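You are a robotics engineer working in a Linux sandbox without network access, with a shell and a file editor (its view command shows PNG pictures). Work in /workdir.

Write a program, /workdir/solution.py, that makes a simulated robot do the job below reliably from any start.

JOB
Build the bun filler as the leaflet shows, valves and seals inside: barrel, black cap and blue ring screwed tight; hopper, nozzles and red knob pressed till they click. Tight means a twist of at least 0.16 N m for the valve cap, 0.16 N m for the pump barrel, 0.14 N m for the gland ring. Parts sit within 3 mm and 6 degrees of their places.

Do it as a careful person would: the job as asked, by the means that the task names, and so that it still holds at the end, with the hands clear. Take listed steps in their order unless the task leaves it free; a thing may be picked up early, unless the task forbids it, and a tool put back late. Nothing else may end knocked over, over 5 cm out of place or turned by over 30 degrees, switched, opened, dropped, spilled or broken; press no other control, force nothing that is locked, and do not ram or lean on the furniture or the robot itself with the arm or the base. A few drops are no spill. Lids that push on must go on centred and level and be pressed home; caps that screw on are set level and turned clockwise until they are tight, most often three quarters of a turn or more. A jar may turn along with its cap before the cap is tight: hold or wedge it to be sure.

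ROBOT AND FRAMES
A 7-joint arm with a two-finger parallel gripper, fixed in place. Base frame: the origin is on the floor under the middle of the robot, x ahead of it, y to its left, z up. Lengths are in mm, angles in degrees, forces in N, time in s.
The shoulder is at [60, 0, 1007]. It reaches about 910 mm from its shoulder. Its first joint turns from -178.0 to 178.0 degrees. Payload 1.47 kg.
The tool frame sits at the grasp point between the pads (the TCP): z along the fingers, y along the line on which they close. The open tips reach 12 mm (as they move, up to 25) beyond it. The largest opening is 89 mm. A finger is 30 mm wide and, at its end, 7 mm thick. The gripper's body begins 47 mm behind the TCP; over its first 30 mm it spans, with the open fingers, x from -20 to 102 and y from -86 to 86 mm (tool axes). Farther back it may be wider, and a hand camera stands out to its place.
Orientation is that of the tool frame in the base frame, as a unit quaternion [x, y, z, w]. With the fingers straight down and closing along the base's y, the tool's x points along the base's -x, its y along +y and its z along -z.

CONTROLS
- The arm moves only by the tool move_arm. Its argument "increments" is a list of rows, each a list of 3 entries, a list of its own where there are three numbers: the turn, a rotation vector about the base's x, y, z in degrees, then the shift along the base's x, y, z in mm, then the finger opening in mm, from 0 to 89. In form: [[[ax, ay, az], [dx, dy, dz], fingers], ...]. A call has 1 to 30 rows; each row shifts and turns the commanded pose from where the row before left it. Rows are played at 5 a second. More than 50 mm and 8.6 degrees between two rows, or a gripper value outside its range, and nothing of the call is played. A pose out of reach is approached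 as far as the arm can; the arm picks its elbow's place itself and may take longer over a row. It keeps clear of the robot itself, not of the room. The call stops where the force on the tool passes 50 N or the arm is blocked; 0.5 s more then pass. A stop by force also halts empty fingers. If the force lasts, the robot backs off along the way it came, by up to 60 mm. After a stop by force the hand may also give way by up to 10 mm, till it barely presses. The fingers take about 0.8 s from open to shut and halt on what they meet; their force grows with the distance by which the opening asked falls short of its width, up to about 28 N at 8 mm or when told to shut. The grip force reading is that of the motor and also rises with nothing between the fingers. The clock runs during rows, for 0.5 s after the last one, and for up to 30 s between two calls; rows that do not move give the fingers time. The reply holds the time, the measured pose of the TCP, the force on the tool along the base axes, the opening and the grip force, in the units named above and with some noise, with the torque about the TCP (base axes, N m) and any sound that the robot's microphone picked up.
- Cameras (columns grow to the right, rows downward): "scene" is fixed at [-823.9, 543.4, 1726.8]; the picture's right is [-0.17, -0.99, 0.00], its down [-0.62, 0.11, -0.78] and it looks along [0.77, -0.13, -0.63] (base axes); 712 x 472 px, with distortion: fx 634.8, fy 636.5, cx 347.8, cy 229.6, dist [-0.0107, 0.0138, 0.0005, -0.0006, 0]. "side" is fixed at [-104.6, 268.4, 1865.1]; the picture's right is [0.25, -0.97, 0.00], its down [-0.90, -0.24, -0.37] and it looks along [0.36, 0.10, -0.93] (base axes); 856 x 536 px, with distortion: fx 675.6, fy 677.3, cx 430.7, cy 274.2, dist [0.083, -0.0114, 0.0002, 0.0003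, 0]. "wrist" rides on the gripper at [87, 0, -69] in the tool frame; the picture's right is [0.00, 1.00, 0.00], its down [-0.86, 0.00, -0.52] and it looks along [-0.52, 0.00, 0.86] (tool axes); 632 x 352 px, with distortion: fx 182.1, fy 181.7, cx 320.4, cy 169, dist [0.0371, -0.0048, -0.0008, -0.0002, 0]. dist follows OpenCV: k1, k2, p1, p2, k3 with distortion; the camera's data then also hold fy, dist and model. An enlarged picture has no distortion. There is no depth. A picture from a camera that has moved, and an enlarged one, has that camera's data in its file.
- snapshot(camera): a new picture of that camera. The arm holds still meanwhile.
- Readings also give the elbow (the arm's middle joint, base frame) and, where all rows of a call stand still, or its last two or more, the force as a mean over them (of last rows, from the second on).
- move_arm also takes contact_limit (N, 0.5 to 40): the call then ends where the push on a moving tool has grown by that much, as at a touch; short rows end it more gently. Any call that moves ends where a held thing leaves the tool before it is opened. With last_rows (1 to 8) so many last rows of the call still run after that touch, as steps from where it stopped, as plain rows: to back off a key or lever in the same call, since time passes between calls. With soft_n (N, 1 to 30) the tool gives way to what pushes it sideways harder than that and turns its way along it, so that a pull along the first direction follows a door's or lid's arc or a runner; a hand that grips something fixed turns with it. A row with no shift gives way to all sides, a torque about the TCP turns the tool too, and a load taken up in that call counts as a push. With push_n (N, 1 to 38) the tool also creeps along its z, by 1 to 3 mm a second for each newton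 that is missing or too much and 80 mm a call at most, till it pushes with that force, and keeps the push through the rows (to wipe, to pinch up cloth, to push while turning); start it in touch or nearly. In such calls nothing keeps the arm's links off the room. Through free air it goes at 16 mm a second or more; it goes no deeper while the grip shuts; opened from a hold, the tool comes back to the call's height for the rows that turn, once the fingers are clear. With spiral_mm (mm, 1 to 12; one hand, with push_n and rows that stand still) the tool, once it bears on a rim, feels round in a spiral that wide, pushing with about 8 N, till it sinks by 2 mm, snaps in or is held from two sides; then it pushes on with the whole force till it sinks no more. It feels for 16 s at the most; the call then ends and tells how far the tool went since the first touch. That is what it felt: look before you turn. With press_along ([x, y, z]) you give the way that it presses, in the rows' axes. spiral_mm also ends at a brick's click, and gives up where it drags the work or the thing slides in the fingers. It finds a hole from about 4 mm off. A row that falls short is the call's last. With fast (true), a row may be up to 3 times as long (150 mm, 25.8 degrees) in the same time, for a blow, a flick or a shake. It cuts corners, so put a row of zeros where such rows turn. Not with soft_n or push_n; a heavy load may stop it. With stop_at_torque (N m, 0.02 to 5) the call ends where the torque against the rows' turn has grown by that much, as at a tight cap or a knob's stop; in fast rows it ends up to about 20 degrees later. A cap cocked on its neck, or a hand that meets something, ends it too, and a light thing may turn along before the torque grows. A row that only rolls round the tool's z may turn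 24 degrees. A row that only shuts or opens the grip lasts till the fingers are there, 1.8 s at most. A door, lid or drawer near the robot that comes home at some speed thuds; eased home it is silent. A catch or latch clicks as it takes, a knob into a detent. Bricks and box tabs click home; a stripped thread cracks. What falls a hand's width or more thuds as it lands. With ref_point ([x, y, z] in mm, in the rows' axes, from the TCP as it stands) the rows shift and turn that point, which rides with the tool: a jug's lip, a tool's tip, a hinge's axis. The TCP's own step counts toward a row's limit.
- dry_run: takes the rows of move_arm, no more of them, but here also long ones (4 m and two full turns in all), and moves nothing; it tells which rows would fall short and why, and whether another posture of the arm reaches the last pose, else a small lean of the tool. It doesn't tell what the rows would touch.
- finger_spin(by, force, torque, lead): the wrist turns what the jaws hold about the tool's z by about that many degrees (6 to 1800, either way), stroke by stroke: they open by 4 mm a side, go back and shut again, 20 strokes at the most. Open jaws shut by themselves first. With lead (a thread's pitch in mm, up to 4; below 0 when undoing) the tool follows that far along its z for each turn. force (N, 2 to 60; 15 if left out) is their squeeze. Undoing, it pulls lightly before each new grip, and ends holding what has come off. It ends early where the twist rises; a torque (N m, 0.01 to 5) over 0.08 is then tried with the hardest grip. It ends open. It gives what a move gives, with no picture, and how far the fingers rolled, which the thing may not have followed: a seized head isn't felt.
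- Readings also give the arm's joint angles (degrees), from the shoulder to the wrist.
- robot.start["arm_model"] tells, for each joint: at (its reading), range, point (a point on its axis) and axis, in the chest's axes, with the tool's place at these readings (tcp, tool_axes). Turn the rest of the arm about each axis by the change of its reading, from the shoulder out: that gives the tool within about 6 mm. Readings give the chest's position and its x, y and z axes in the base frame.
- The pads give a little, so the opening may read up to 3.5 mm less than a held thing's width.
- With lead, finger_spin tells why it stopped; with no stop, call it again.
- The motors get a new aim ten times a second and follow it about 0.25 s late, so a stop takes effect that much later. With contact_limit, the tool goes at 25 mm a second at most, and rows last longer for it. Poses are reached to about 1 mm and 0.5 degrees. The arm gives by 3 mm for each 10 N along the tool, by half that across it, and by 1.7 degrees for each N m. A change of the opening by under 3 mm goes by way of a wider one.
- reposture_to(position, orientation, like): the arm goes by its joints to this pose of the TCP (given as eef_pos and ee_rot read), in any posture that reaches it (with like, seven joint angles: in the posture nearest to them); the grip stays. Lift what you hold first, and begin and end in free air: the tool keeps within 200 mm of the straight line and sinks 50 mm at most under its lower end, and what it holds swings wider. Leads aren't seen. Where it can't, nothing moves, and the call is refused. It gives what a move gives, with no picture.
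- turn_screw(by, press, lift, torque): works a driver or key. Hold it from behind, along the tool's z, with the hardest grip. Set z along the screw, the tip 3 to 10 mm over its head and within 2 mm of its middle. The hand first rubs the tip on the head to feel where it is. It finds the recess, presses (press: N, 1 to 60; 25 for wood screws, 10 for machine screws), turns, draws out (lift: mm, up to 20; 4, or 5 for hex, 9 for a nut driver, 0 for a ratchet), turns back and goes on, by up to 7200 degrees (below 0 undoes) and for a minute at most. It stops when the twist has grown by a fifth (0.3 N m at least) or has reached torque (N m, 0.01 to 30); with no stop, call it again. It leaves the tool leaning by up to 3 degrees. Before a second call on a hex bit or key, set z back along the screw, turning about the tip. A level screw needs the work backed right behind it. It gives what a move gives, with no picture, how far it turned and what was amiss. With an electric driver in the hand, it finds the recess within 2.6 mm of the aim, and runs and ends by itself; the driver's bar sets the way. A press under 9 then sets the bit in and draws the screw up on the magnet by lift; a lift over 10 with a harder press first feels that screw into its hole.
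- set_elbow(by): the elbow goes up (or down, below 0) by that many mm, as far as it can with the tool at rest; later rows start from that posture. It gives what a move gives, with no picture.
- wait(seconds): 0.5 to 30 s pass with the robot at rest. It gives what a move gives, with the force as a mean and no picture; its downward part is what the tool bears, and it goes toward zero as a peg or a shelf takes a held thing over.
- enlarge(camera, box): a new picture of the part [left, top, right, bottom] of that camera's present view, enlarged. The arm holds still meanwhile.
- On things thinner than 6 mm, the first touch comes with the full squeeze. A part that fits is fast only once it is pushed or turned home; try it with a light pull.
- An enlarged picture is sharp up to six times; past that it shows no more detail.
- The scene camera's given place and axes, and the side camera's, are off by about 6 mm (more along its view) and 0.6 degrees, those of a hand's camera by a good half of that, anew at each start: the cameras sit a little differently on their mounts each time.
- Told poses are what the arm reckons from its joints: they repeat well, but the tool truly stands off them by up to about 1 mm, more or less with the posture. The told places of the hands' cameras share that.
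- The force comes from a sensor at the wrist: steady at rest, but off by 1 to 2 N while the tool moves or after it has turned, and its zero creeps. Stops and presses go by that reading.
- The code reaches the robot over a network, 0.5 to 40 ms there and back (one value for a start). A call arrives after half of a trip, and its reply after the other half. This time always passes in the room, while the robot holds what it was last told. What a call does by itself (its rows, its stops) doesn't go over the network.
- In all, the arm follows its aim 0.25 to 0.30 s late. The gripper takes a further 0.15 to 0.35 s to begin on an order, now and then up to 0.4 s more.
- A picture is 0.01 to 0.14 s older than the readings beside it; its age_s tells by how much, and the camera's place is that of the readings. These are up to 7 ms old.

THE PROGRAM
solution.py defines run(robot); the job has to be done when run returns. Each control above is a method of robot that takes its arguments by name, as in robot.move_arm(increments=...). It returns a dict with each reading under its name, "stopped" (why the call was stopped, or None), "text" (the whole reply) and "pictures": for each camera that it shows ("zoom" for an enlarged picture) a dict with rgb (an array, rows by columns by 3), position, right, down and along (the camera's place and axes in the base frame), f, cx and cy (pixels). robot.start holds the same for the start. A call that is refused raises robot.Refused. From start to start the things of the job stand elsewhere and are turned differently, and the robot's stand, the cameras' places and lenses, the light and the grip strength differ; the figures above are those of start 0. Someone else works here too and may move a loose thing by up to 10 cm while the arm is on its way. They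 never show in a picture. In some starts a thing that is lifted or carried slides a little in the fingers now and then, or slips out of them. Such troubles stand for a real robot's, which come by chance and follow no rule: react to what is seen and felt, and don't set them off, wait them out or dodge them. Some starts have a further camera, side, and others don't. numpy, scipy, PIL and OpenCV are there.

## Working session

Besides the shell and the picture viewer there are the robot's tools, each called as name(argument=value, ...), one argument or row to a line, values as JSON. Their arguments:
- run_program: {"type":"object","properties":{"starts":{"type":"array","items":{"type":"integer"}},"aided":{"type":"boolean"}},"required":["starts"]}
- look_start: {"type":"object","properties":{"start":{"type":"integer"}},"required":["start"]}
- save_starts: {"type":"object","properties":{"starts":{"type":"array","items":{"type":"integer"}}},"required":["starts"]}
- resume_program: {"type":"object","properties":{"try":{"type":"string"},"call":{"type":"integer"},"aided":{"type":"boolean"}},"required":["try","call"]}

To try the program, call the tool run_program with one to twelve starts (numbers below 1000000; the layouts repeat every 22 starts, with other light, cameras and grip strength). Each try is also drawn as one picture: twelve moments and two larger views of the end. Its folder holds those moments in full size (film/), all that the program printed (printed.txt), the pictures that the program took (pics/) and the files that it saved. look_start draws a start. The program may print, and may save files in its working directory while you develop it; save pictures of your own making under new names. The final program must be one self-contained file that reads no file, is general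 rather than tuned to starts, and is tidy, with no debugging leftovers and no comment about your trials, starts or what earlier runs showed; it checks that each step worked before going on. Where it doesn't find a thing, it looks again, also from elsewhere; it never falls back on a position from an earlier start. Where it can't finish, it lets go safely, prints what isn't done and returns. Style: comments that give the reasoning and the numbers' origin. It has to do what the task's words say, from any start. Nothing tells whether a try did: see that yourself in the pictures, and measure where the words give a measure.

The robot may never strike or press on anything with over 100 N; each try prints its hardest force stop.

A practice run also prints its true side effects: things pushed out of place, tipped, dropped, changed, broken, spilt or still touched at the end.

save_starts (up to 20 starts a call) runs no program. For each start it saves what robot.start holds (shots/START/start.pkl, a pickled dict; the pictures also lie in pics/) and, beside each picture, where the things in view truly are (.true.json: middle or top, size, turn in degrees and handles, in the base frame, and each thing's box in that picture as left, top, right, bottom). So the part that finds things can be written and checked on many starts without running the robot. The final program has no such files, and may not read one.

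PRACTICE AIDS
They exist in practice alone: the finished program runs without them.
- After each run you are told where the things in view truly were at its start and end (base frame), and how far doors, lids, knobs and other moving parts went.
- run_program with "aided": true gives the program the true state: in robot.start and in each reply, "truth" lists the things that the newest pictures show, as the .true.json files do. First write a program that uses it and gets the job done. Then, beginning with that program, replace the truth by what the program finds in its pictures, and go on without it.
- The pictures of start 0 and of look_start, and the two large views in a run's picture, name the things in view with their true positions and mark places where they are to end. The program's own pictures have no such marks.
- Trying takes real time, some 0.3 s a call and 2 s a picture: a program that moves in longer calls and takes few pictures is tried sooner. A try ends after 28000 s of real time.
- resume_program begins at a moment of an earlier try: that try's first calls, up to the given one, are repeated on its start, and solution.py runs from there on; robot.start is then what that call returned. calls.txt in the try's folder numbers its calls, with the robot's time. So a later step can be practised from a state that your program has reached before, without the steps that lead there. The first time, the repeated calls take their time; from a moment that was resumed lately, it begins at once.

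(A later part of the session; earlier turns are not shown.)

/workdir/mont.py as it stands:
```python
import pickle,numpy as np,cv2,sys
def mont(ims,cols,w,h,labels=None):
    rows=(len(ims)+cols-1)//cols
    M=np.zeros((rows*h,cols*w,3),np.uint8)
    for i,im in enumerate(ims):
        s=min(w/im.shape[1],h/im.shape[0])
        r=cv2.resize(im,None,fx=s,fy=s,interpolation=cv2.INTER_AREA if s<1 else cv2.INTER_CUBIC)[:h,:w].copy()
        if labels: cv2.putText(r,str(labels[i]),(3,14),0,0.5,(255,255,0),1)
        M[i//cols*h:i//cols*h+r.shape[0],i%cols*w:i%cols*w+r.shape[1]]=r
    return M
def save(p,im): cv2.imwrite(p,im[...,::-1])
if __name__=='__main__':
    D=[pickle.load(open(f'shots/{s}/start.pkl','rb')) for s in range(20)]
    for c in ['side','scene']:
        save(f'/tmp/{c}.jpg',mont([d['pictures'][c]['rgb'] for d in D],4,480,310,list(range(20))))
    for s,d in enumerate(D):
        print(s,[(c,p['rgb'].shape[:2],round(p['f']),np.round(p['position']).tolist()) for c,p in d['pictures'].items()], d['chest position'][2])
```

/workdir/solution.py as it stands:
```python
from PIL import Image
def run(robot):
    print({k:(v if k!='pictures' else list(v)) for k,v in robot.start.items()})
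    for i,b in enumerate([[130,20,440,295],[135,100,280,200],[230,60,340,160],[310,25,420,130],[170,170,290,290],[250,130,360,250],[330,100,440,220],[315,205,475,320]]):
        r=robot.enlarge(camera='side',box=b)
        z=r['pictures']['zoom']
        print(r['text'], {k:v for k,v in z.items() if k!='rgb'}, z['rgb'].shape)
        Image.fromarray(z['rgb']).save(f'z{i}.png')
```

View /tmp/side.jpg

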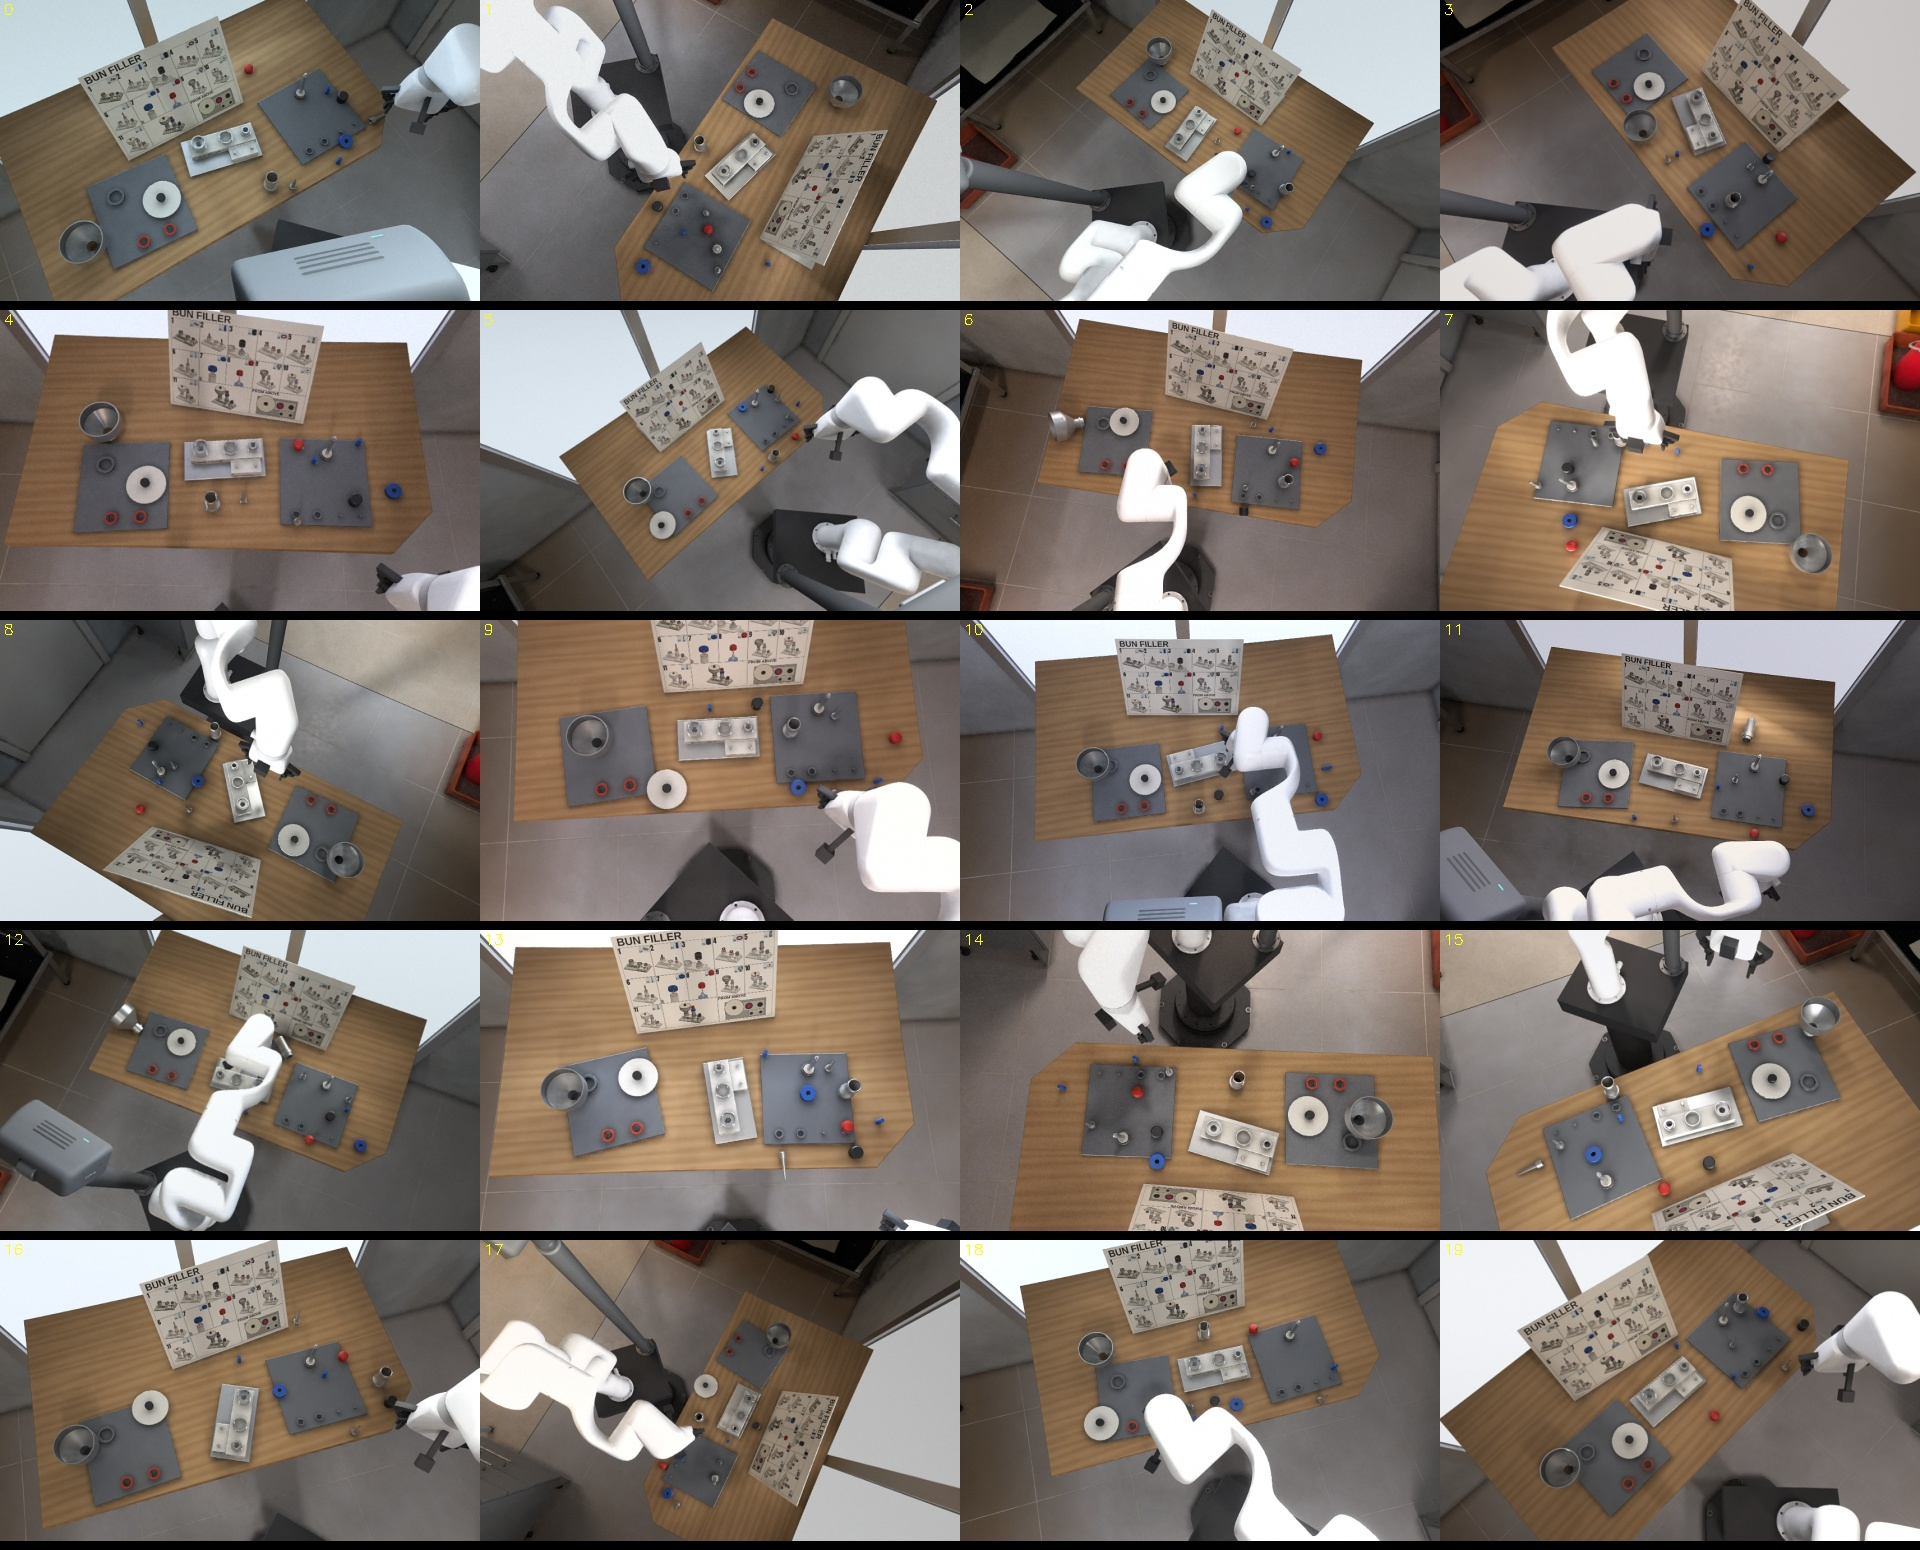

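View /tmp/scene.jpg

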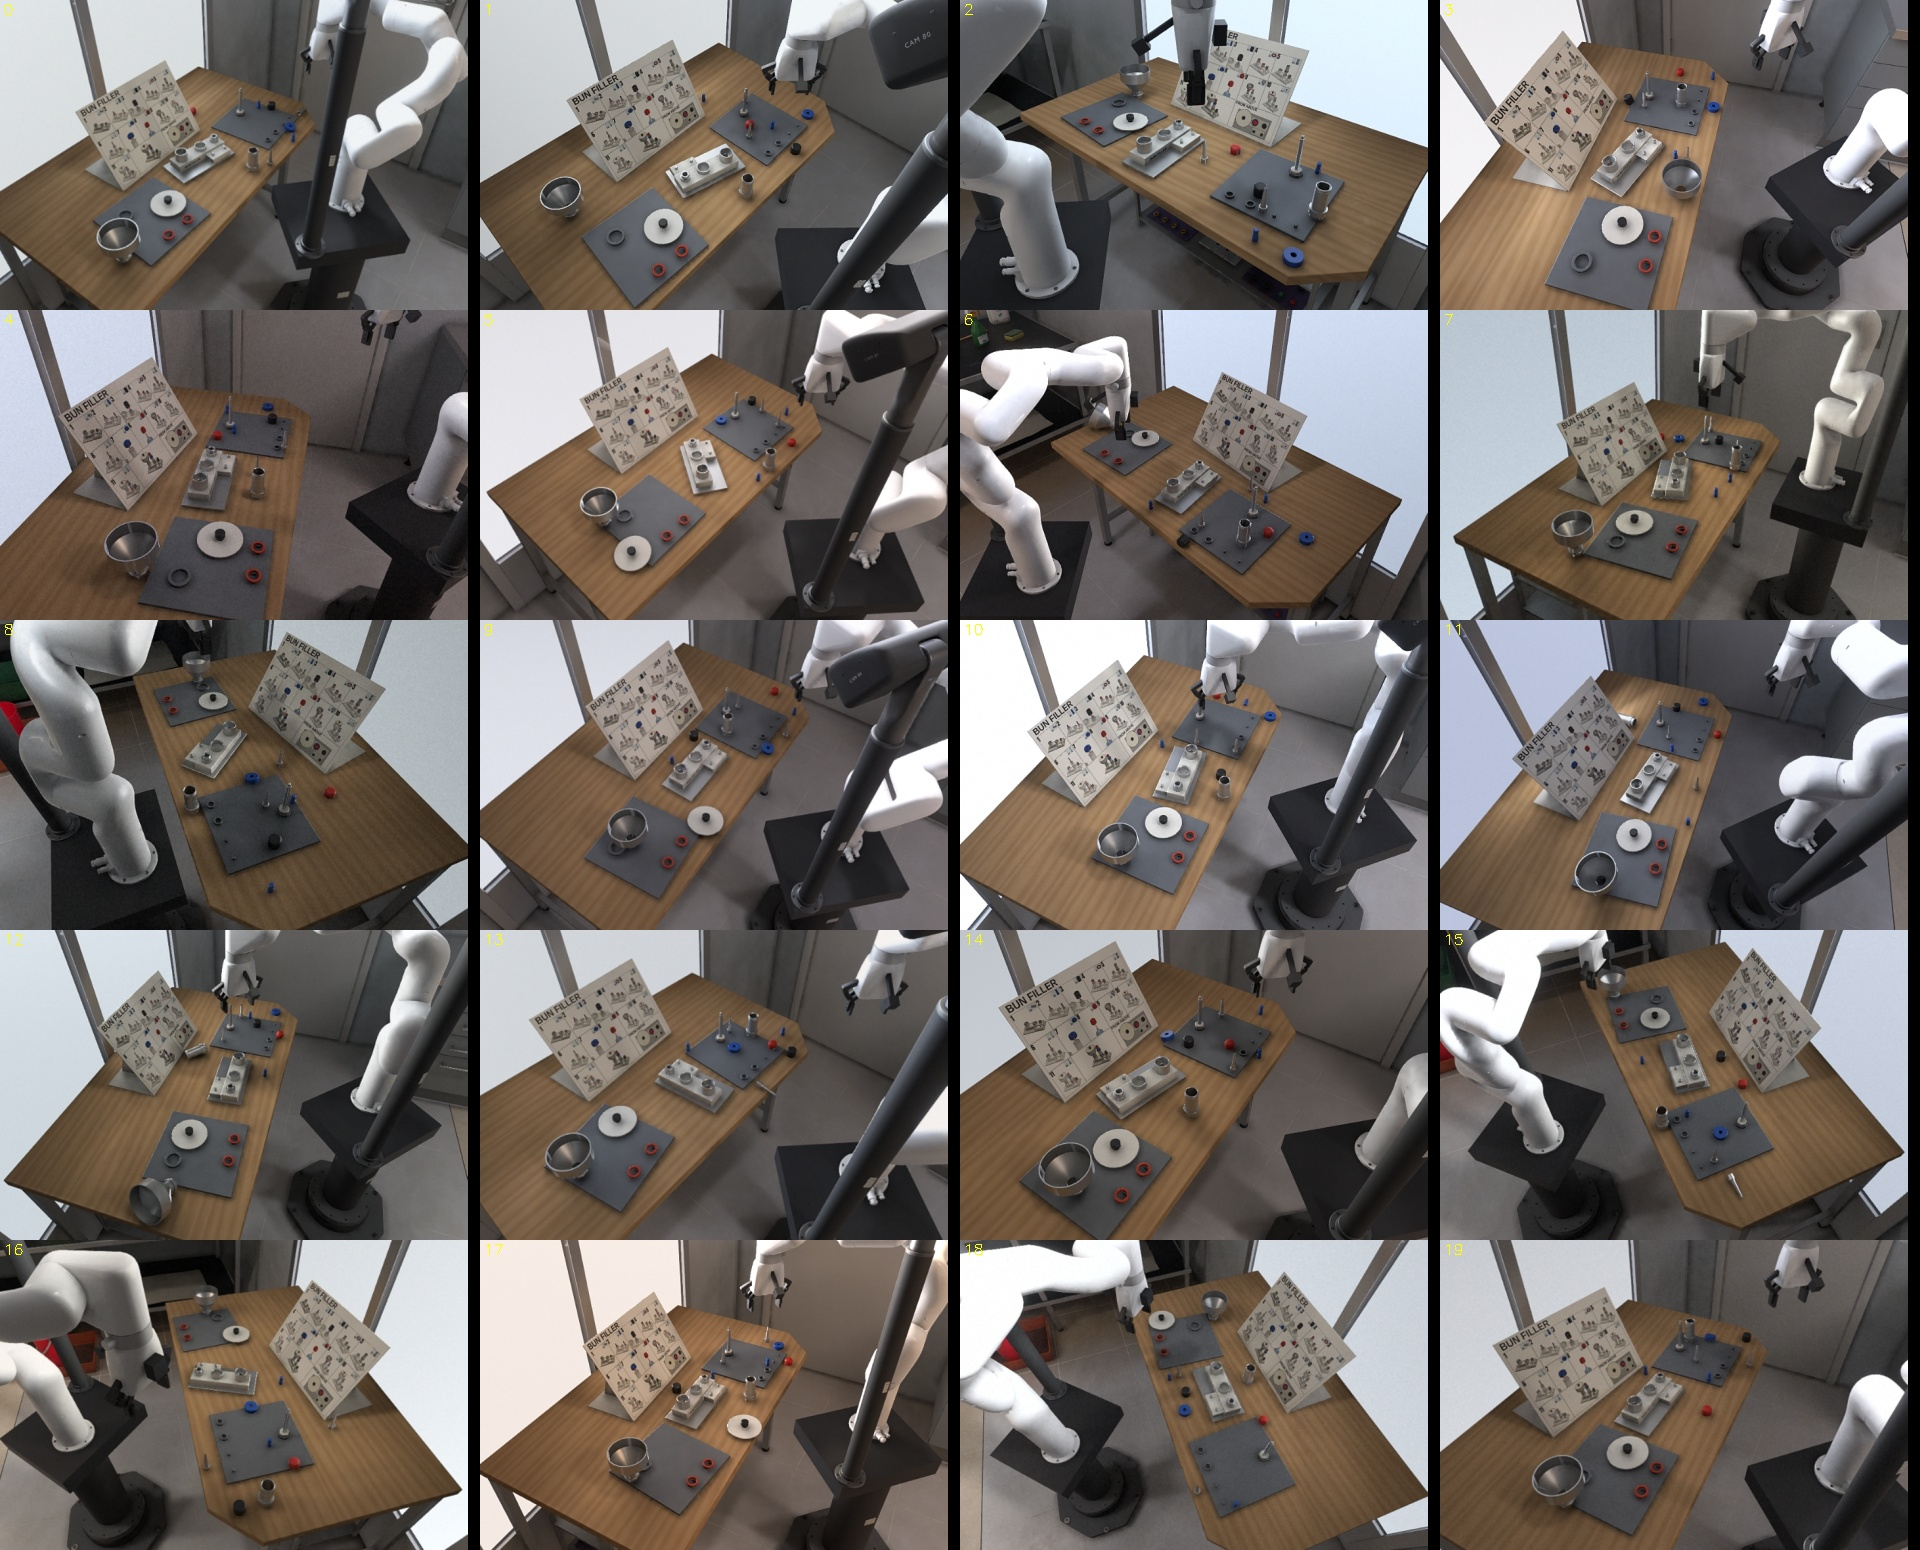

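```bash
cd /workdir; cat > lay.py <<'E'
import pickle,json,glob,numpy as np,sys
def truth(s):
    T={}
    for f in sorted(glob.glob(f'shots/{s}/pics/*.true.json')):
        for t in json.load(open(f))['things']:
            T[(t['name'],tuple(t['centre']))]=t
    return list(T.values())
if __name__=='__main__':
    import collections
    A=collections.defaultdict(list)
    for s in range(20):
        for t in truth(s): A[t['name']].append((s,t))
    for n,L in A.items():
        print(n,len(L),set(tuple(t['size']) for s,t in L))
        r=[np.hypot(t['centre'][0]-60,t['centre'][1]) for s,t in L]; a=[np.degrees(np.arctan2(t['centre'][1],t['centre'][0]-60)) for s,t in L]
        print('   r %.0f..%.0f  az %.0f..%.0f'%(min(r),max(r),min(a),max(a)), collections.Counter(t['foot_top_z'][0] for s,t in L if t['tilt']<2), [(s,t['centre'],t['tilt'],t['yaw']) for s,t in L if t['tilt']>=1])
E
python3 lay.py
```

```text
bun filler base 20 {(240.0, 122.0, 72.0)}
   r 455..680  az 29..61 Counter({740.0: 20}) []
poppet valve 40 {(15.0, 15.0, 36.0)}
   r 320..791  az -33..66 Counter({740.0: 25, 748.0: 14}) [(10, [622.0, 97.0, 747.0], 94, 52.0)]
sealing ring 40 {(35.0, 35.0, 6.0)}
   r 445..682  az 59..96 Counter({755.0: 40}) []
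pump piston 20 {(29.0, 29.0, 125.0)}
   r 427..713  az -5..32 Counter({748.0: 20}) []
hopper lid 20 {(114.0, 114.0, 33.0)}
   r 412..732  az 50..90 Counter({748.0: 17, 740.0: 1}) [(5, [56.0, 707.0, 763.0], 9, -33.0), (9, [194.0, 405.0, 761.0], 6, 139.0)]
filling nozzle 40 {(20.0, 19.0, 74.0)}
   r 289..824  az -17..61 Counter({748.0: 23, 740.0: 14}) [(0, [579.0, -26.0, 747.0], 97, 26.0), (13, [379.0, 210.0, 746.0], 98, -42.0), (15, [672.0, 60.0, 747.0], 96, -153.0)]
valve cap 20 {(33.0, 33.0, 30.0)}
   r 367..772  az -14..56 Counter({748.0: 9, 740.0: 9}) [(3, [685.0, 453.0, 759.0], 17, -101.0), (6, [476.0, 119.0, 756.0], 90, -38.0)]
pump barrel 20 {(43.0, 43.0, 90.0)}
   r 213..792  az 11..67 Counter({740.0: 11, 748.0: 7}) [(11, [781.0, 327.0, 760.0], 93, -56.0), (12, [581.0, 440.0, 760.0], 93, 4.0)]
gland ring 20 {(44.0, 44.0, 16.0)}
   r 406..813  az -3..43 Counter({740.0: 11, 748.0: 4}) [(0, [460.0, 67.0, 754.0], 18, 33.0), (8, [452.0, 139.0, 754.0], 19, 15.0), (9, [449.0, 129.0, 753.0], 13, 65.0), (14, [603.0, 455.0, 754.0], 17, -50.0), (19, [758.0, 64.0, 755.0], 21, -160.0)]
plunger knob 20 {(32.0, 32.0, 25.0)}
   r 404..732  az 1..41 Counter({740.0: 12, 748.0: 6}) [(12, [515.0, 70.0, 757.0], 26, 102.0), (18, [652.0, 378.0, 757.0], 25, 78.0)]
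custard hopper 20 {(112.0, 112.0, 110.0)}
   r 523..884  az 53..99 Counter({748.0: 11, 740.0: 7}) [(6, [129.0, 773.0, 780.0], 63, -120.0), (12, [58.0, 774.0, 780.0], 63, 119.0)]
grey fittings board 12 {(256.0, 266.0, 18.0)}
   r 386..634  az -5..31 Counter({740.0: 12}) []
grey parts board 4 {(256.0, 266.0, 18.0)}
   r 629..706  az 61..83 Counter({740.0: 4}) []
bun filler leaflet 4 {(420.0, 193.0, 265.0)}
   r 737..841  az 23..56 Counter({740.0: 4}) []
```

```bash
cd /workdir; mkdir -p dev; cat > dev/basic.py <<'E'
import time, pickle, os
import numpy as np, cv2
from scipy.spatial.transform import Rotation as Rot
CAM_P=np.array([87.,0,-69]); CAM_R=np.array([[0,1,0],[-.856,0,-.517],[-.517,0,.856]]).T
def unit(v): v=np.asarray(v,float); return v/np.linalg.norm(v)
def down(head,tilt=0):
    """tool x (camera side) toward azimuth head; tilt>0 lifts the camera side"""
    a=np.radians(head); x=np.array([np.cos(a),np.sin(a),0]); z=np.array([0,0,-1.]); R=np.c_[x,np.cross(z,x),z]
    return R@Rot.from_rotvec([0,np.radians(tilt),0]).as_matrix()
class H:
    def __init__(s,robot):
        s.r=robot; s.last=robot.start; s.w=robot.start['gripper_width']; s.shots=[]; s.sync()
    def sync(s): s.cp=s.p; s.cR=s.R
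    @property
    def p(s): return np.array(s.last['eef_pos'])
    @property
    def R(s): return Rot.from_quat(s.last['ee_rot']).as_matrix()
    def rows(s,rows,**k):
        s.last=s.r.move_arm(increments=[[list(map(float,a)),list(map(float,b)),float(c)] for a,b,c in rows],**k); return s.last
    def go(s,p,R=None,w=None,step=45,**k):
        if w is not None: s.w=w
        R=s.R if R is None else R
        d=np.asarray(p)-s.p; rv=Rot.from_matrix(R@s.R.T).as_rotvec(degrees=True)
        n=int(max(1,np.ceil(np.linalg.norm(d)/step),np.ceil(np.linalg.norm(rv)/8.4)))
        m=n
        while m>0:
            r=s.rows([(rv/n,d/n,s.w)]*min(m,30),**k); m-=30
            if r['stopped']: break
        return r
    def grip(s,w):
        s.w=w; return s.rows([([0,0,0],[0,0,0],w)]*2)
    def zoom(s,P,rad,cam='wrist',tag=''):
        c=s.r.start['pictures'][cam] if cam in s.r.start.get('pictures',{}) else dict(f=182.1,cx=320.4,cy=169,rgb=np.zeros((352,632)))
        if cam=='wrist': q=(s.R@CAM_R).T@(np.asarray(P)-s.p-s.R@CAM_P)
        else: q=np.array([c['right'],c['down'],c['along']])@(np.asarray(P)-c['position'])
        u=c['f']*q[0]/q[2]+c['cx']; v=c['f']*q[1]/q[2]+c['cy']; hh,ww=c['rgb'].shape[:2]
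        h=min(max(c['f']*rad/q[2],hh/12),hh/2); w=h*ww/hh
        u=np.clip(u,w,ww-w); v=np.clip(v,h,hh-h)
        r=s.r.enlarge(camera=cam,box=[float(u-w),float(v-h),float(u+w),float(v+h)])
        z=dict(r['pictures']['zoom']); z.update(tag=tag,cam=cam,p=s.p,R=s.R,w=s.last['gripper_width'],truth=r.get('truth'),text=r['text'],keys=list(r))
        s.shots.append(z); return z
    def dump(s): pickle.dump(s.shots,open('shots.pkl','wb'))
E
cat dev/basic.py - > solution.py <<'E'
def run(robot):
    print(os.getcwd(), os.cpu_count(), os.path.exists('/workdir/lay.py'))
    h=H(robot); T=robot.start['truth']
    b=[t for t in T if 'base' in t['name']][0]; c=np.array(b['centre'])
    az=np.degrees(np.arctan2(c[1],c[0]-60))
    for dh in (-90,-45,0,45,90):
        R=down(az+180+dh); p=c+[0,0,150]-R[:,0]*(-45)
        t=time.time(); r=h.go(p,R); print('move',time.time()-t,list(r.get('pictures',{})),np.round(h.p-p,1),r['joint angles'],r['elbow'],r['time_s'],len(r.get('truth',[])))
        t=time.time(); z=h.zoom(c,90,tag='base'); print('pic',time.time()-t,z['text'],z['keys'],z['rgb'].shape)
        print(np.round(h.R.T@(z['position']-h.p),2),np.round(h.R.T@z['along'],4),np.round(h.R.T@z['right'],4))
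    print(r['text'])
    r=robot.snapshot(camera='wrist'); print(r['text'],list(r))
    r=robot.dry_run(increments=[[[0,0,0],[500,500,0],89],[[0,0,170],[-500,-500,0],89],[[0,0,170],[0,0,0],89]]); print({k:v for k,v in r.items() if k!='truth'})
    r=robot.dry_run(increments=[[[0,0,0],[50,50,0],89]]); print({k:v for k,v in r.items() if k!='truth'})
    for w in (89,45,0):
        h.grip(w); h.zoom(h.p,60,tag='fing'); h.zoom(h.p+[0,0,60],110,'scene',tag='hand')
    h.go(h.p,down(az+180),89); h.zoom(h.p+[0,0,60],110,'scene',tag='hand')
    h.dump()
E
```

```text
(no output)
```

run_program(
  starts=[2],
  aided=true,
)

```text
start 2: the program ran to its end; ended at 19 s after 24 calls; force stops 0; side effects: none; picture: runs/003_start2/film.png
truly, at the start (base frame, mm): bun filler base middle [312.0, 417.0, 776.0], turned 48.0 degrees; poppet valve middle [726.0, 272.0, 766.0], turned 37.0 degrees; sealing ring middle [51.0, 593.0, 758.0], turned -49.0 degrees; poppet valve middle [506.0, 54.0, 758.0], turned 162.0 degrees; sealing ring middle [104.0, 532.0, 758.0], turned -49.0 degrees; pump piston middle [665.0, 274.0, 810.0], turned -42.0 degrees; hopper lid middle [203.0, 580.0, 764.0], turned -162.0 degrees; filling nozzle middle [424.0, 361.0, 777.0], turned -63.0 degrees; filling nozzle middle [542.0, 138.0, 785.0], turned -21.0 degrees; valve cap middle [549.0, 198.0, 763.0], turned -119.0 degrees; pump barrel middle [668.0, 114.0, 793.0], turned 174.0 degrees; gland ring middle [575.0, -6.0, 748.0], turned 101.0 degrees; plunger knob middle [521.0, 398.0, 753.0], turned -14.0 degrees; custard hopper middle [215.0, 791.0, 795.0], turned 134.0 degrees; grey fittings board middle [605.0, 220.0, 749.0], turned -42.0 degrees
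truly, at the end (base frame, mm): bun filler base middle [312.0, 417.0, 776.0], turned 48.0 degrees; poppet valve middle [726.0, 272.0, 766.0], turned 37.0 degrees; sealing ring middle [51.0, 593.0, 758.0], turned -49.0 degrees; poppet valve middle [506.0, 54.0, 758.0], turned 162.0 degrees; sealing ring middle [104.0, 532.0, 758.0], turned -49.0 degrees; pump piston middle [665.0, 274.0, 810.0], turned -42.0 degrees; hopper lid middle [203.0, 580.0, 764.0], turned -162.0 degrees; filling nozzle middle [424.0, 361.0, 777.0], turned -63.0 degrees; filling nozzle middle [542.0, 138.0, 785.0], turned -21.0 degrees; valve cap middle [549.0, 198.0, 763.0], turned -119.0 degrees; pump barrel middle [668.0, 114.0, 793.0], turned 174.0 degrees; gland ring middle [575.0, -6.0, 748.0], turned 101.0 degrees; plunger knob middle [521.0, 398.0, 753.0], turned -14.0 degrees; custard hopper middle [215.0, 791.0, 795.0], turned 134.0 degrees; bun filler leaflet middle [555.0, 631.0, 873.0], turned -46.0 degrees; grey parts board middle [143.0, 639.0, 749.0], turned -49.0 degrees
485796451568604 [] [ 0.1 -0.4 -0.1] [-31.7, 27.6, 98.1, 125.1, -31.2, 63.1, -156.2] [197.0, -24.0, 1270.0] 9.4 16
pic 1.0066437721252441 2.75 times; it has an f, cx and cy of its own ['stopped', 'text', '2.75 times; it has an f, cx and cy of its own', 'truth', 'pictures'] (351, 632, 3)
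[ 86.3   -0.95 -69.73] [-5.156e-01  4.000e-04  8.569e-01] [-4.e-04  1.e+00 -7.e-04]
move 2.2404000759124756 [] [-1.7 -0.2  0.9] [-3.2, 106.6, 126.8, 116.5, -89.8, 129.6, -175.7] [352.0, 26.0, 953.9] 12.2 16
pic 1.4683549404144287 2.75 times; it has an f, cx and cy of its own ['stopped', 'text', '2.75 times; it has an f, cx and cy of its own', 'truth', 'pictures'] (351, 632, 3)
[ 86.73  -0.61 -69.62] [-5.148e-01 -5.000e-04  8.573e-01] [-0.0027  1.     -0.001 ]
move 0.7602784633636475 [] [-29.4 -20.6   1. ] [-3.1, 106.4, 126.7, 116.5, -89.8, 129.7, -175.5] [352.1, 26.0, 955.0] 13.0 16
pic 0.8857219219207764 2.76 times; it has an f, cx and cy of its own ['stopped', 'text', '2.76 times; it has an f, cx and cy of its own', 'truth', 'pictures'] (351, 632, 3)
[ 87.12  -0.5  -69.5 ] [-5.167e-01  7.000e-04  8.562e-01] [-0.0011  1.     -0.0015]
time_s: 13.0
eef_pos: [321.1, 373.1, 927.0]
ee_rot: [0.785, -0.619, 0.0, 0.0]
contact_force: [1.3, -0.8, -0.5]
ft_torque: [0.17, 0.18, 0.08]
gripper_width: 88.8
gripper_force: 0.0
joint angles: [-3.1, 106.4, 126.7, 116.5, -89.8, 129.7, -175.5]
elbow: [352.1, 26.0, 955.0]
out of reach, approached as far as the arm can: row 1 (row 1: joint 7 at its end (1 is at the shoulder); short by 8.0 mm and 8.0 degrees)
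joints allow a turn about the tool's z of: [350.0, 0.0]
chest position: [-0.0, 0.2, 1006.9]
chest axes: [[1.0, 0.0, 0.0], [0.0, 1.0, 0.0], [0.0, 0.0, 1.0]]
taken ['stopped', 'text', 'taken', 'truth', 'pictures']
{'stopped': None, 'text': 'would fall short: row 1, 2 (row 1: joint 7 at its end (1 is at the shoulder); short by 706.0 mm and 0.0 degrees; another posture of the arm reaches the last pose)', 'would fall short': 'row 1, 2 (row 1: joint 7 at its end (1 is at the shoulder); short by 706.0 mm and 0.0 degrees; another posture of the arm reaches the last pose)', 'pictures': {}}
{'stopped': None, 'text': 'would fall short: row 1 (row 1: joint 7 at its end (1 is at the shoulder); short by 70.0 mm and 0.0 degrees; another posture of the arm reaches the last pose)', 'would fall short': 'row 1 (row 1: joint 7 at its end (1 is at the shoulder); short by 70.0 mm and 0.0 degrees; another posture of the arm reaches the last pose)', 'pictures': {}}
```

```bash
cd /workdir; head -8 runs/003_start2/printed.txt | cut -c1-200; cat > dev/show.py <<'E'
import sys,pickle,glob; sys.path.insert(0,'/workdir')
from mont import *
run=sorted(glob.glob(f'/workdir/runs/{sys.argv[1]}*'))[-1]
S=pickle.load(open(run+'/shots.pkl','rb'))
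idx=eval(sys.argv[2]) if len(sys.argv)>2 else range(len(S)); idx=list(idx)
cols=int(sys.argv[3]) if len(sys.argv)>3 else 3
sq=len(sys.argv)>4
def cut(im):
    h,w=im.shape[:2]; return im[:,(w-h)//2:(w+h)//2] if sq else im
save('/tmp/m.jpg',mont([cut(S[i]['rgb']) for i in idx],cols,*((int(sys.argv[4]),)*2 if sq else (500,290)),[f"{i} {S[i]['tag']}" for i in idx]))
E
python3 dev/show.py 003
```

```text
/workdir/runs/003_start2 2 True
move 2.5734434127807617 [] [0.8 0.2 0.5] [78.0, 6.3, -14.5, 116.6, 2.0, 57.3, -86.4] [90.1, 77.9, 1293.1] 3.2 16
pic 1.1123535633087158 2.75 times; it has an f, cx and cy of its own ['stopped', 'text', '2.75 times; it has an f, cx and cy of its own', 'truth', 'pictures'] (351, 632, 3)
[ 85.78   0.3  -69.59] [-0.5166 -0.0023  0.8562] [-0.0012  1.      0.0019]
move 1.8905744552612305 [] [-0.7  0.8 -1.1] [75.0, 0.1, -12.0, 124.1, -0.1, 55.5, -130.7] [84.1, 47.0, 1299.9] 5.8 16
pic 1.5282189846038818 2.74 times; it has an f, cx and cy of its own ['stopped', 'text', '2.74 times; it has an f, cx and cy of its own', 'truth', 'pictures'] (351, 632, 3)
[ 85.95  -0.16 -69.66] [-0.5154 -0.001   0.857 ] [-1.5e-03  1.0e+00  2.0e-04]
move 2.8485796451568604 [] [ 0.1 -0.4 -0.1] [-31.7, 27.6, 98.1, 125.1, -31.2, 63.1, -156.2] [197.0, -24.0, 1270.0] 9.4 16
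```

View /tmp/m.jpg

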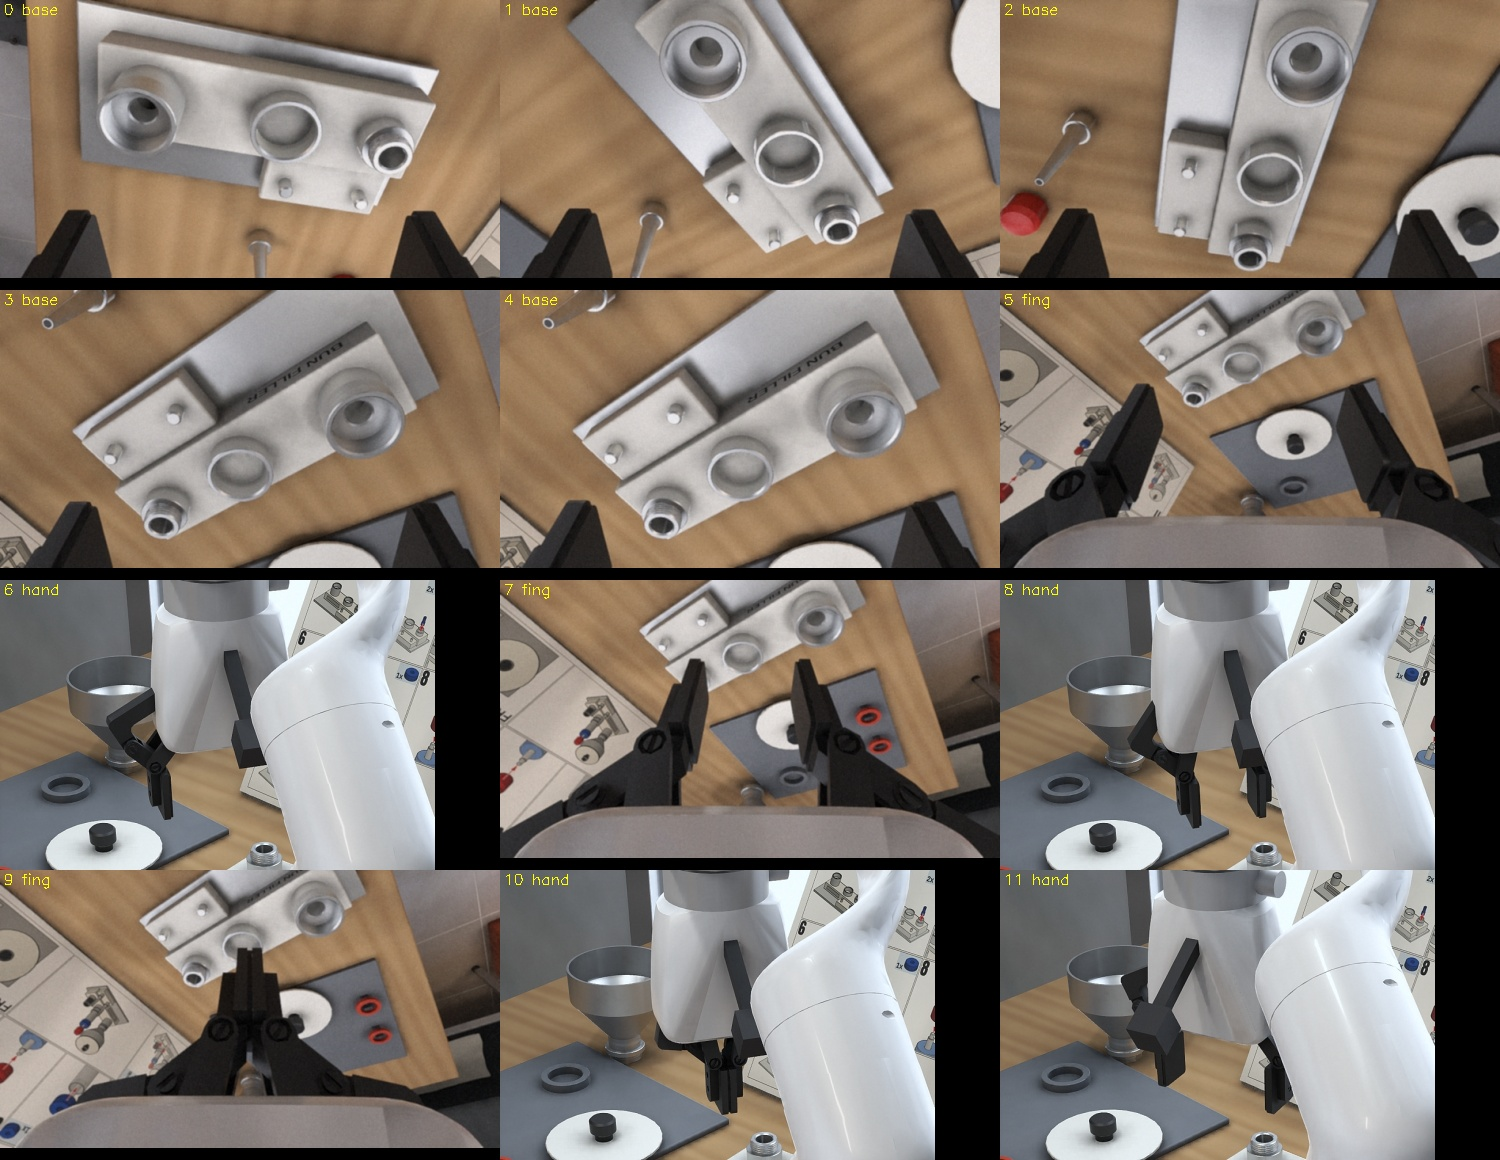

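```bash
cd /workdir; cat dev/basic.py - > solution.py <<'E'
def run(robot):
    h=H(robot); T=robot.start['truth']
    h.go([h.p[0],h.p[1],1020])
    def view(c,dh,tilt,d,rad,tag,zmin=900):
        az=np.degrees(np.arctan2(c[1],c[0]-60))
        R=down(az+dh,tilt)
        while True:
            p=c-R@CAM_R[:,2]*d-R@CAM_P
            if p[2]>zmin: break
            d+=5
        r=h.go(p,R); h.grip(89); print(tag,dh,np.round(h.p-p,1),r['joint angles'],r['elbow'],r['stopped'])
        h.zoom(c,rad,tag=tag)
    b=[t for t in T if 'base' in t['name']][0]; c=np.array(b['centre'])
    for dh,tl in ((0,0),(60,20),(120,0),(110,-20),(50,0),(0,30),(-60,20),(-120,0),(-110,-20),(-50,0)):
        view(c,dh,tl,250,85,'base')
    a=np.radians(b['yaw']); ex=np.array([np.cos(a),np.sin(a),0]); ey=np.array([-ex[1],ex[0],0])
    for dh,tl in ((-100,-15),(0,20),(100,-15)):
      for (x,y,z) in ((-72,22,25),(25,22,15),(92,22,20),(55,-28,0)):
        view(c+x*ex+y*ey+[0,0,z],dh,tl,190,32,'port',870)
    for t in sorted(T,key=lambda t:np.arctan2(t['centre'][1],t['centre'][0]-60)):
        if 'b' in t['name'] and 'barrel' not in t['name'] and 'knob' not in t['name']: continue
        c=np.array(t['centre']); az=np.degrees(np.arctan2(c[1],c[0]-60))
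        h.go([h.p[0],h.p[1],960]); h.go([c[0]*.85,c[1]*.85,960],down(az))
        for dh,tl in ((-110,-22),(-60,22),(110,-22)):
            view(c,dh,tl,200,max(t['size'])*.62,t['name'],910)
        h.zoom(c,max(t['size'])*.6,'scene',t['name'])
    h.dump()
E
```

```text
(no output)
```

run_program(
  starts=[2],
  aided=true,
)

```text
start 2: the program ran to its end; ended at 287 s after 223 calls; force stops 0; side effects: none; picture: runs/004_start2/film.png
truly, at the start (base frame, mm): bun filler base middle [312.0, 417.0, 776.0], turned 48.0 degrees; poppet valve middle [726.0, 272.0, 766.0], turned 37.0 degrees; sealing ring middle [51.0, 593.0, 758.0], turned -49.0 degrees; poppet valve middle [506.0, 54.0, 758.0], turned 162.0 degrees; sealing ring middle [104.0, 532.0, 758.0], turned -49.0 degrees; pump piston middle [665.0, 274.0, 810.0], turned -42.0 degrees; hopper lid middle [203.0, 580.0, 764.0], turned -162.0 degrees; filling nozzle middle [424.0, 361.0, 777.0], turned -63.0 degrees; filling nozzle middle [542.0, 138.0, 785.0], turned -21.0 degrees; valve cap middle [549.0, 198.0, 763.0], turned -119.0 degrees; pump barrel middle [668.0, 114.0, 793.0], turned 174.0 degrees; gland ring middle [575.0, -6.0, 748.0], turned 101.0 degrees; plunger knob middle [521.0, 398.0, 753.0], turned -14.0 degrees; custard hopper middle [215.0, 791.0, 795.0], turned 134.0 degrees; grey fittings board middle [605.0, 220.0, 749.0], turned -42.0 degrees
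truly, at the end (base frame, mm): bun filler base middle [312.0, 417.0, 776.0], turned 48.0 degrees; poppet valve middle [726.0, 272.0, 766.0], turned 37.0 degrees; sealing ring middle [51.0, 593.0, 758.0], turned -49.0 degrees; poppet valve middle [506.0, 54.0, 758.0], turned 162.0 degrees; sealing ring middle [104.0, 532.0, 758.0], turned -49.0 degrees; pump piston middle [665.0, 274.0, 810.0], turned -42.0 degrees; hopper lid middle [203.0, 580.0, 764.0], turned -162.0 degrees; filling nozzle middle [424.0, 361.0, 777.0], turned -63.0 degrees; filling nozzle middle [542.0, 138.0, 785.0], turned -21.0 degrees; valve cap middle [549.0, 198.0, 763.0], turned -119.0 degrees; pump barrel middle [668.0, 114.0, 793.0], turned 174.0 degrees; gland ring middle [575.0, -6.0, 748.0], turned 101.0 degrees; plunger knob middle [521.0, 398.0, 753.0], turned -14.0 degrees; custard hopper middle [215.0, 791.0, 795.0], turned 134.0 degrees; grey parts board middle [143.0, 639.0, 749.0], turned -49.0 degrees
.0, 25.7, 74.6, 85.0] [309.9, 27.0, 1166.0] None
poppet valve -60 [-0.1  0.8 -0. ] [36.6, 46.8, -12.8, 63.3, -12.2, 62.0, 70.9] [266.0, 139.1, 1170.1] None
poppet valve 110 [ 0.8  0.6 -0.5] [31.9, 48.4, 14.1, 58.4, -33.6, 76.3, -82.0] [268.1, 145.2, 1163.1] None
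pump piston -110 [ 0.3 -0.4  0.6] [16.7, 35.3, -7.1, 79.6, 28.3, 65.8, 84.8] [264.9, 54.9, 1216.2] None
pump piston -60 [ 0.4  0.1 -0. ] [44.0, 33.2, -15.8, 85.9, -14.0, 53.8, 74.4] [216.1, 130.0, 1225.1] None
pump piston 110 [ 1.1 -0.3  0.3] [27.7, 35.6, 13.1, 79.8, -32.4, 66.6, -82.9] [242.0, 109.2, 1215.0] None
plunger knob -110 [-0.5  0.  -0.7] [22.1, 23.6, -3.3, 97.2, 26.4, 62.8, 74.9] [214.0, 58.9, 1255.0] None
plunger knob -60 [-0.6  0.1  0.3] [50.8, 22.5, -3.3, 100.1, -24.0, 51.2, 81.5] [164.1, 122.0, 1258.0] None
plunger knob 110 [0.5 1.7 0.4] [45.0, 25.4, 21.0, 95.8, -34.0, 66.1, -71.1] [167.1, 132.8, 1251.0] None
filling nozzle -110 [-0.2  0.7 -0.8] [21.8, 7.3, 1.5, 119.7, 26.8, 56.6, 72.9] [141.7, 34.8, 1290.8] None
filling nozzle -60 [ 0.1  1.  -0.5] [41.1, 5.7, 12.7, 123.0, -30.4, 47.5, 89.0] [112.9, 60.8, 1293.0] None
filling nozzle 110 [-0.1 -1.8 -0.5] [39.6, 8.1, 27.5, 119.4, -30.7, 58.4, -70.2] [112.1, 73.9, 1291.0] None
hopper lid -110 [ 0.9 -0.1  0.9] [44.9, 21.6, 12.4, 100.4, 19.8, 59.9, 79.8] [161.9, 117.9, 1261.0] None
hopper lid -60 [-0.4  0.3  0.5] [72.5, 20.6, 12.8, 102.8, -31.7, 52.8, 87.0] [94.0, 148.1, 1263.0] None
hopper lid 110 [ 0.2 -0.3 -0.7] [64.7, 26.1, 38.5, 99.1, -41.6, 68.1, -66.9] [101.0, 164.0, 1251.8] None
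custard hopper -110 [-101.1  -67.2   45.5] [74.1, 62.2, 20.4, 24.1, -16.4, 95.8, 12.0] [120.0, 276.1, 1100.0] None
custard hopper -60 [ -3.8 -68.1  27.5] [79.0, 64.3, 10.4, 24.0, -14.6, 86.2, 32.0] [105.0, 282.9, 1087.0] None
custard hopper 110 [ 65.2 -61.1  27.6] [79.7, 67.3, 9.7, 18.5, -14.2, 88.5, 31.0] [103.2, 287.1, 1072.0] None
sealing ring -110 [ 0.2  0.4 -0.4] [54.1, 11.0, 7.6, 114.6, 24.4, 58.5, 72.7] [117.1, 90.9, 1285.1] None
sealing ring -60 [-0.3  0.7 -0.5] [76.8, 9.6, 17.3, 118.3, -31.7, 48.3, 88.8] [66.8, 99.0, 1288.0] None
sealing ring 110 [-0.4 -0.1  0.1] [78.2, 12.9, 33.3, 113.7, -33.1, 62.2, -67.1] [53.9, 111.9, 1283.0] None
sealing ring -110 [-0.9  0.6 -0.6] [63.3, 20.6, 7.0, 101.4, 22.6, 60.5, 77.2] [122.0, 138.1, 1262.8] None
sealing ring -60 [ 0.8 -0.5  1. ] [90.4, 19.5, 8.8, 104.4, -30.3, 51.5, 85.6] [50.9, 147.1, 1266.0] None
sealing ring 110 [ 1.2  0.1 -1. ] [84.3, 24.1, 33.2, 100.0, -38.4, 67.0, -67.4] [47.2, 162.1, 1256.0] None
```

```bash
cd /workdir; head -10 runs/004_start2/printed.txt | cut -c1-200; tail -4 runs/004_start2/printed.txt;  python3 dev/show.py 004 "range(10,22)" 4 380; cp /tmp/m.jpg /tmp/m1.jpg; python3 - <<'E'
import pickle
S=pickle.load(open('/workdir/runs/004_start2/shots.pkl','rb'))
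print([(i,s['tag']) for i,s in enumerate(S) if i>=22 and i%4==2])
E
```

```text
base 0 [0.  0.4 0.7] [75.0, 14.5, -17.5, 107.2, 5.0, 59.2, -3.5] [107.0, 114.0, 1278.1] None
base 60 [ 0.5 -0.6 -0.6] [65.2, 0.2, -14.1, 126.8, 25.4, 47.8, -83.9] [93.9, 41.9, 1300.1] None
base 120 [0.3 0.8 0. ] [69.5, 2.7, -6.1, 121.7, 0.2, 55.7, -115.8] [88.1, 60.0, 1297.1] None
base 110 [ 0.2 -0.5  0.3] [77.3, 3.3, 0.3, 126.0, -25.1, 53.0, -75.6] [75.0, 68.0, 1295.9] None
base 50 [-0.   0.3 -0.2] [72.8, 11.6, -10.9, 110.6, 2.4, 58.3, -47.7] [102.0, 102.0, 1284.0] None
base 0 [-0.3 -0.1  0.6] [62.9, -14.8, -4.7, 153.2, -4.8, 11.4, 3.8] [53.1, -23.0, 1304.1] None
base -60 [ 0.1  0.5 -0.5] [44.5, 0.5, 22.1, 126.4, -25.2, 48.2, 84.1] [83.1, 50.1, 1300.0] None
base -120 [-0.1 -0.1 -0.5] [38.1, 2.7, 16.5, 121.9, -1.2, 55.7, 116.4] [101.0, 50.8, 1297.0] None
base -110 [ 0.2  0.9 -0.1] [29.3, 3.7, 10.7, 125.8, 25.2, 52.9, 75.4] [117.0, 43.0, 1295.9] None
base -50 [-0.2 -0.1  0.5] [38.2, 11.4, 18.2, 111.3, -4.3, 57.7, 49.4] [133.9, 78.9, 1283.9] None
sealing ring 110 [-0.4 -0.1  0.1] [78.2, 12.9, 33.3, 113.7, -33.1, 62.2, -67.1] [53.9, 111.9, 1283.0] None
sealing ring -110 [-0.9  0.6 -0.6] [63.3, 20.6, 7.0, 101.4, 22.6, 60.5, 77.2] [122.0, 138.1, 1262.8] None
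sealing ring -60 [ 0.8 -0.5  1. ] [90.4, 19.5, 8.8, 104.4, -30.3, 51.5, 85.6] [50.9, 147.1, 1266.0] None
sealing ring 110 [ 1.2  0.1 -1. ] [84.3, 24.1, 33.2, 100.0, -38.4, 67.0, -67.4] [47.2, 162.1, 1256.0] None
[(22, 'gland ring'), (26, 'poppet valve'), (30, 'pump barrel'), (34, 'filling nozzle'), (38, 'valve cap'), (42, 'poppet valve'), (46, 'pump piston'), (50, 'plunger knob'), (54, 'filling nozzle'), (58, 'hopper lid'), (62, 'custard hopper'), (66, 'sealing ring'), (70, 'sealing ring')]
```

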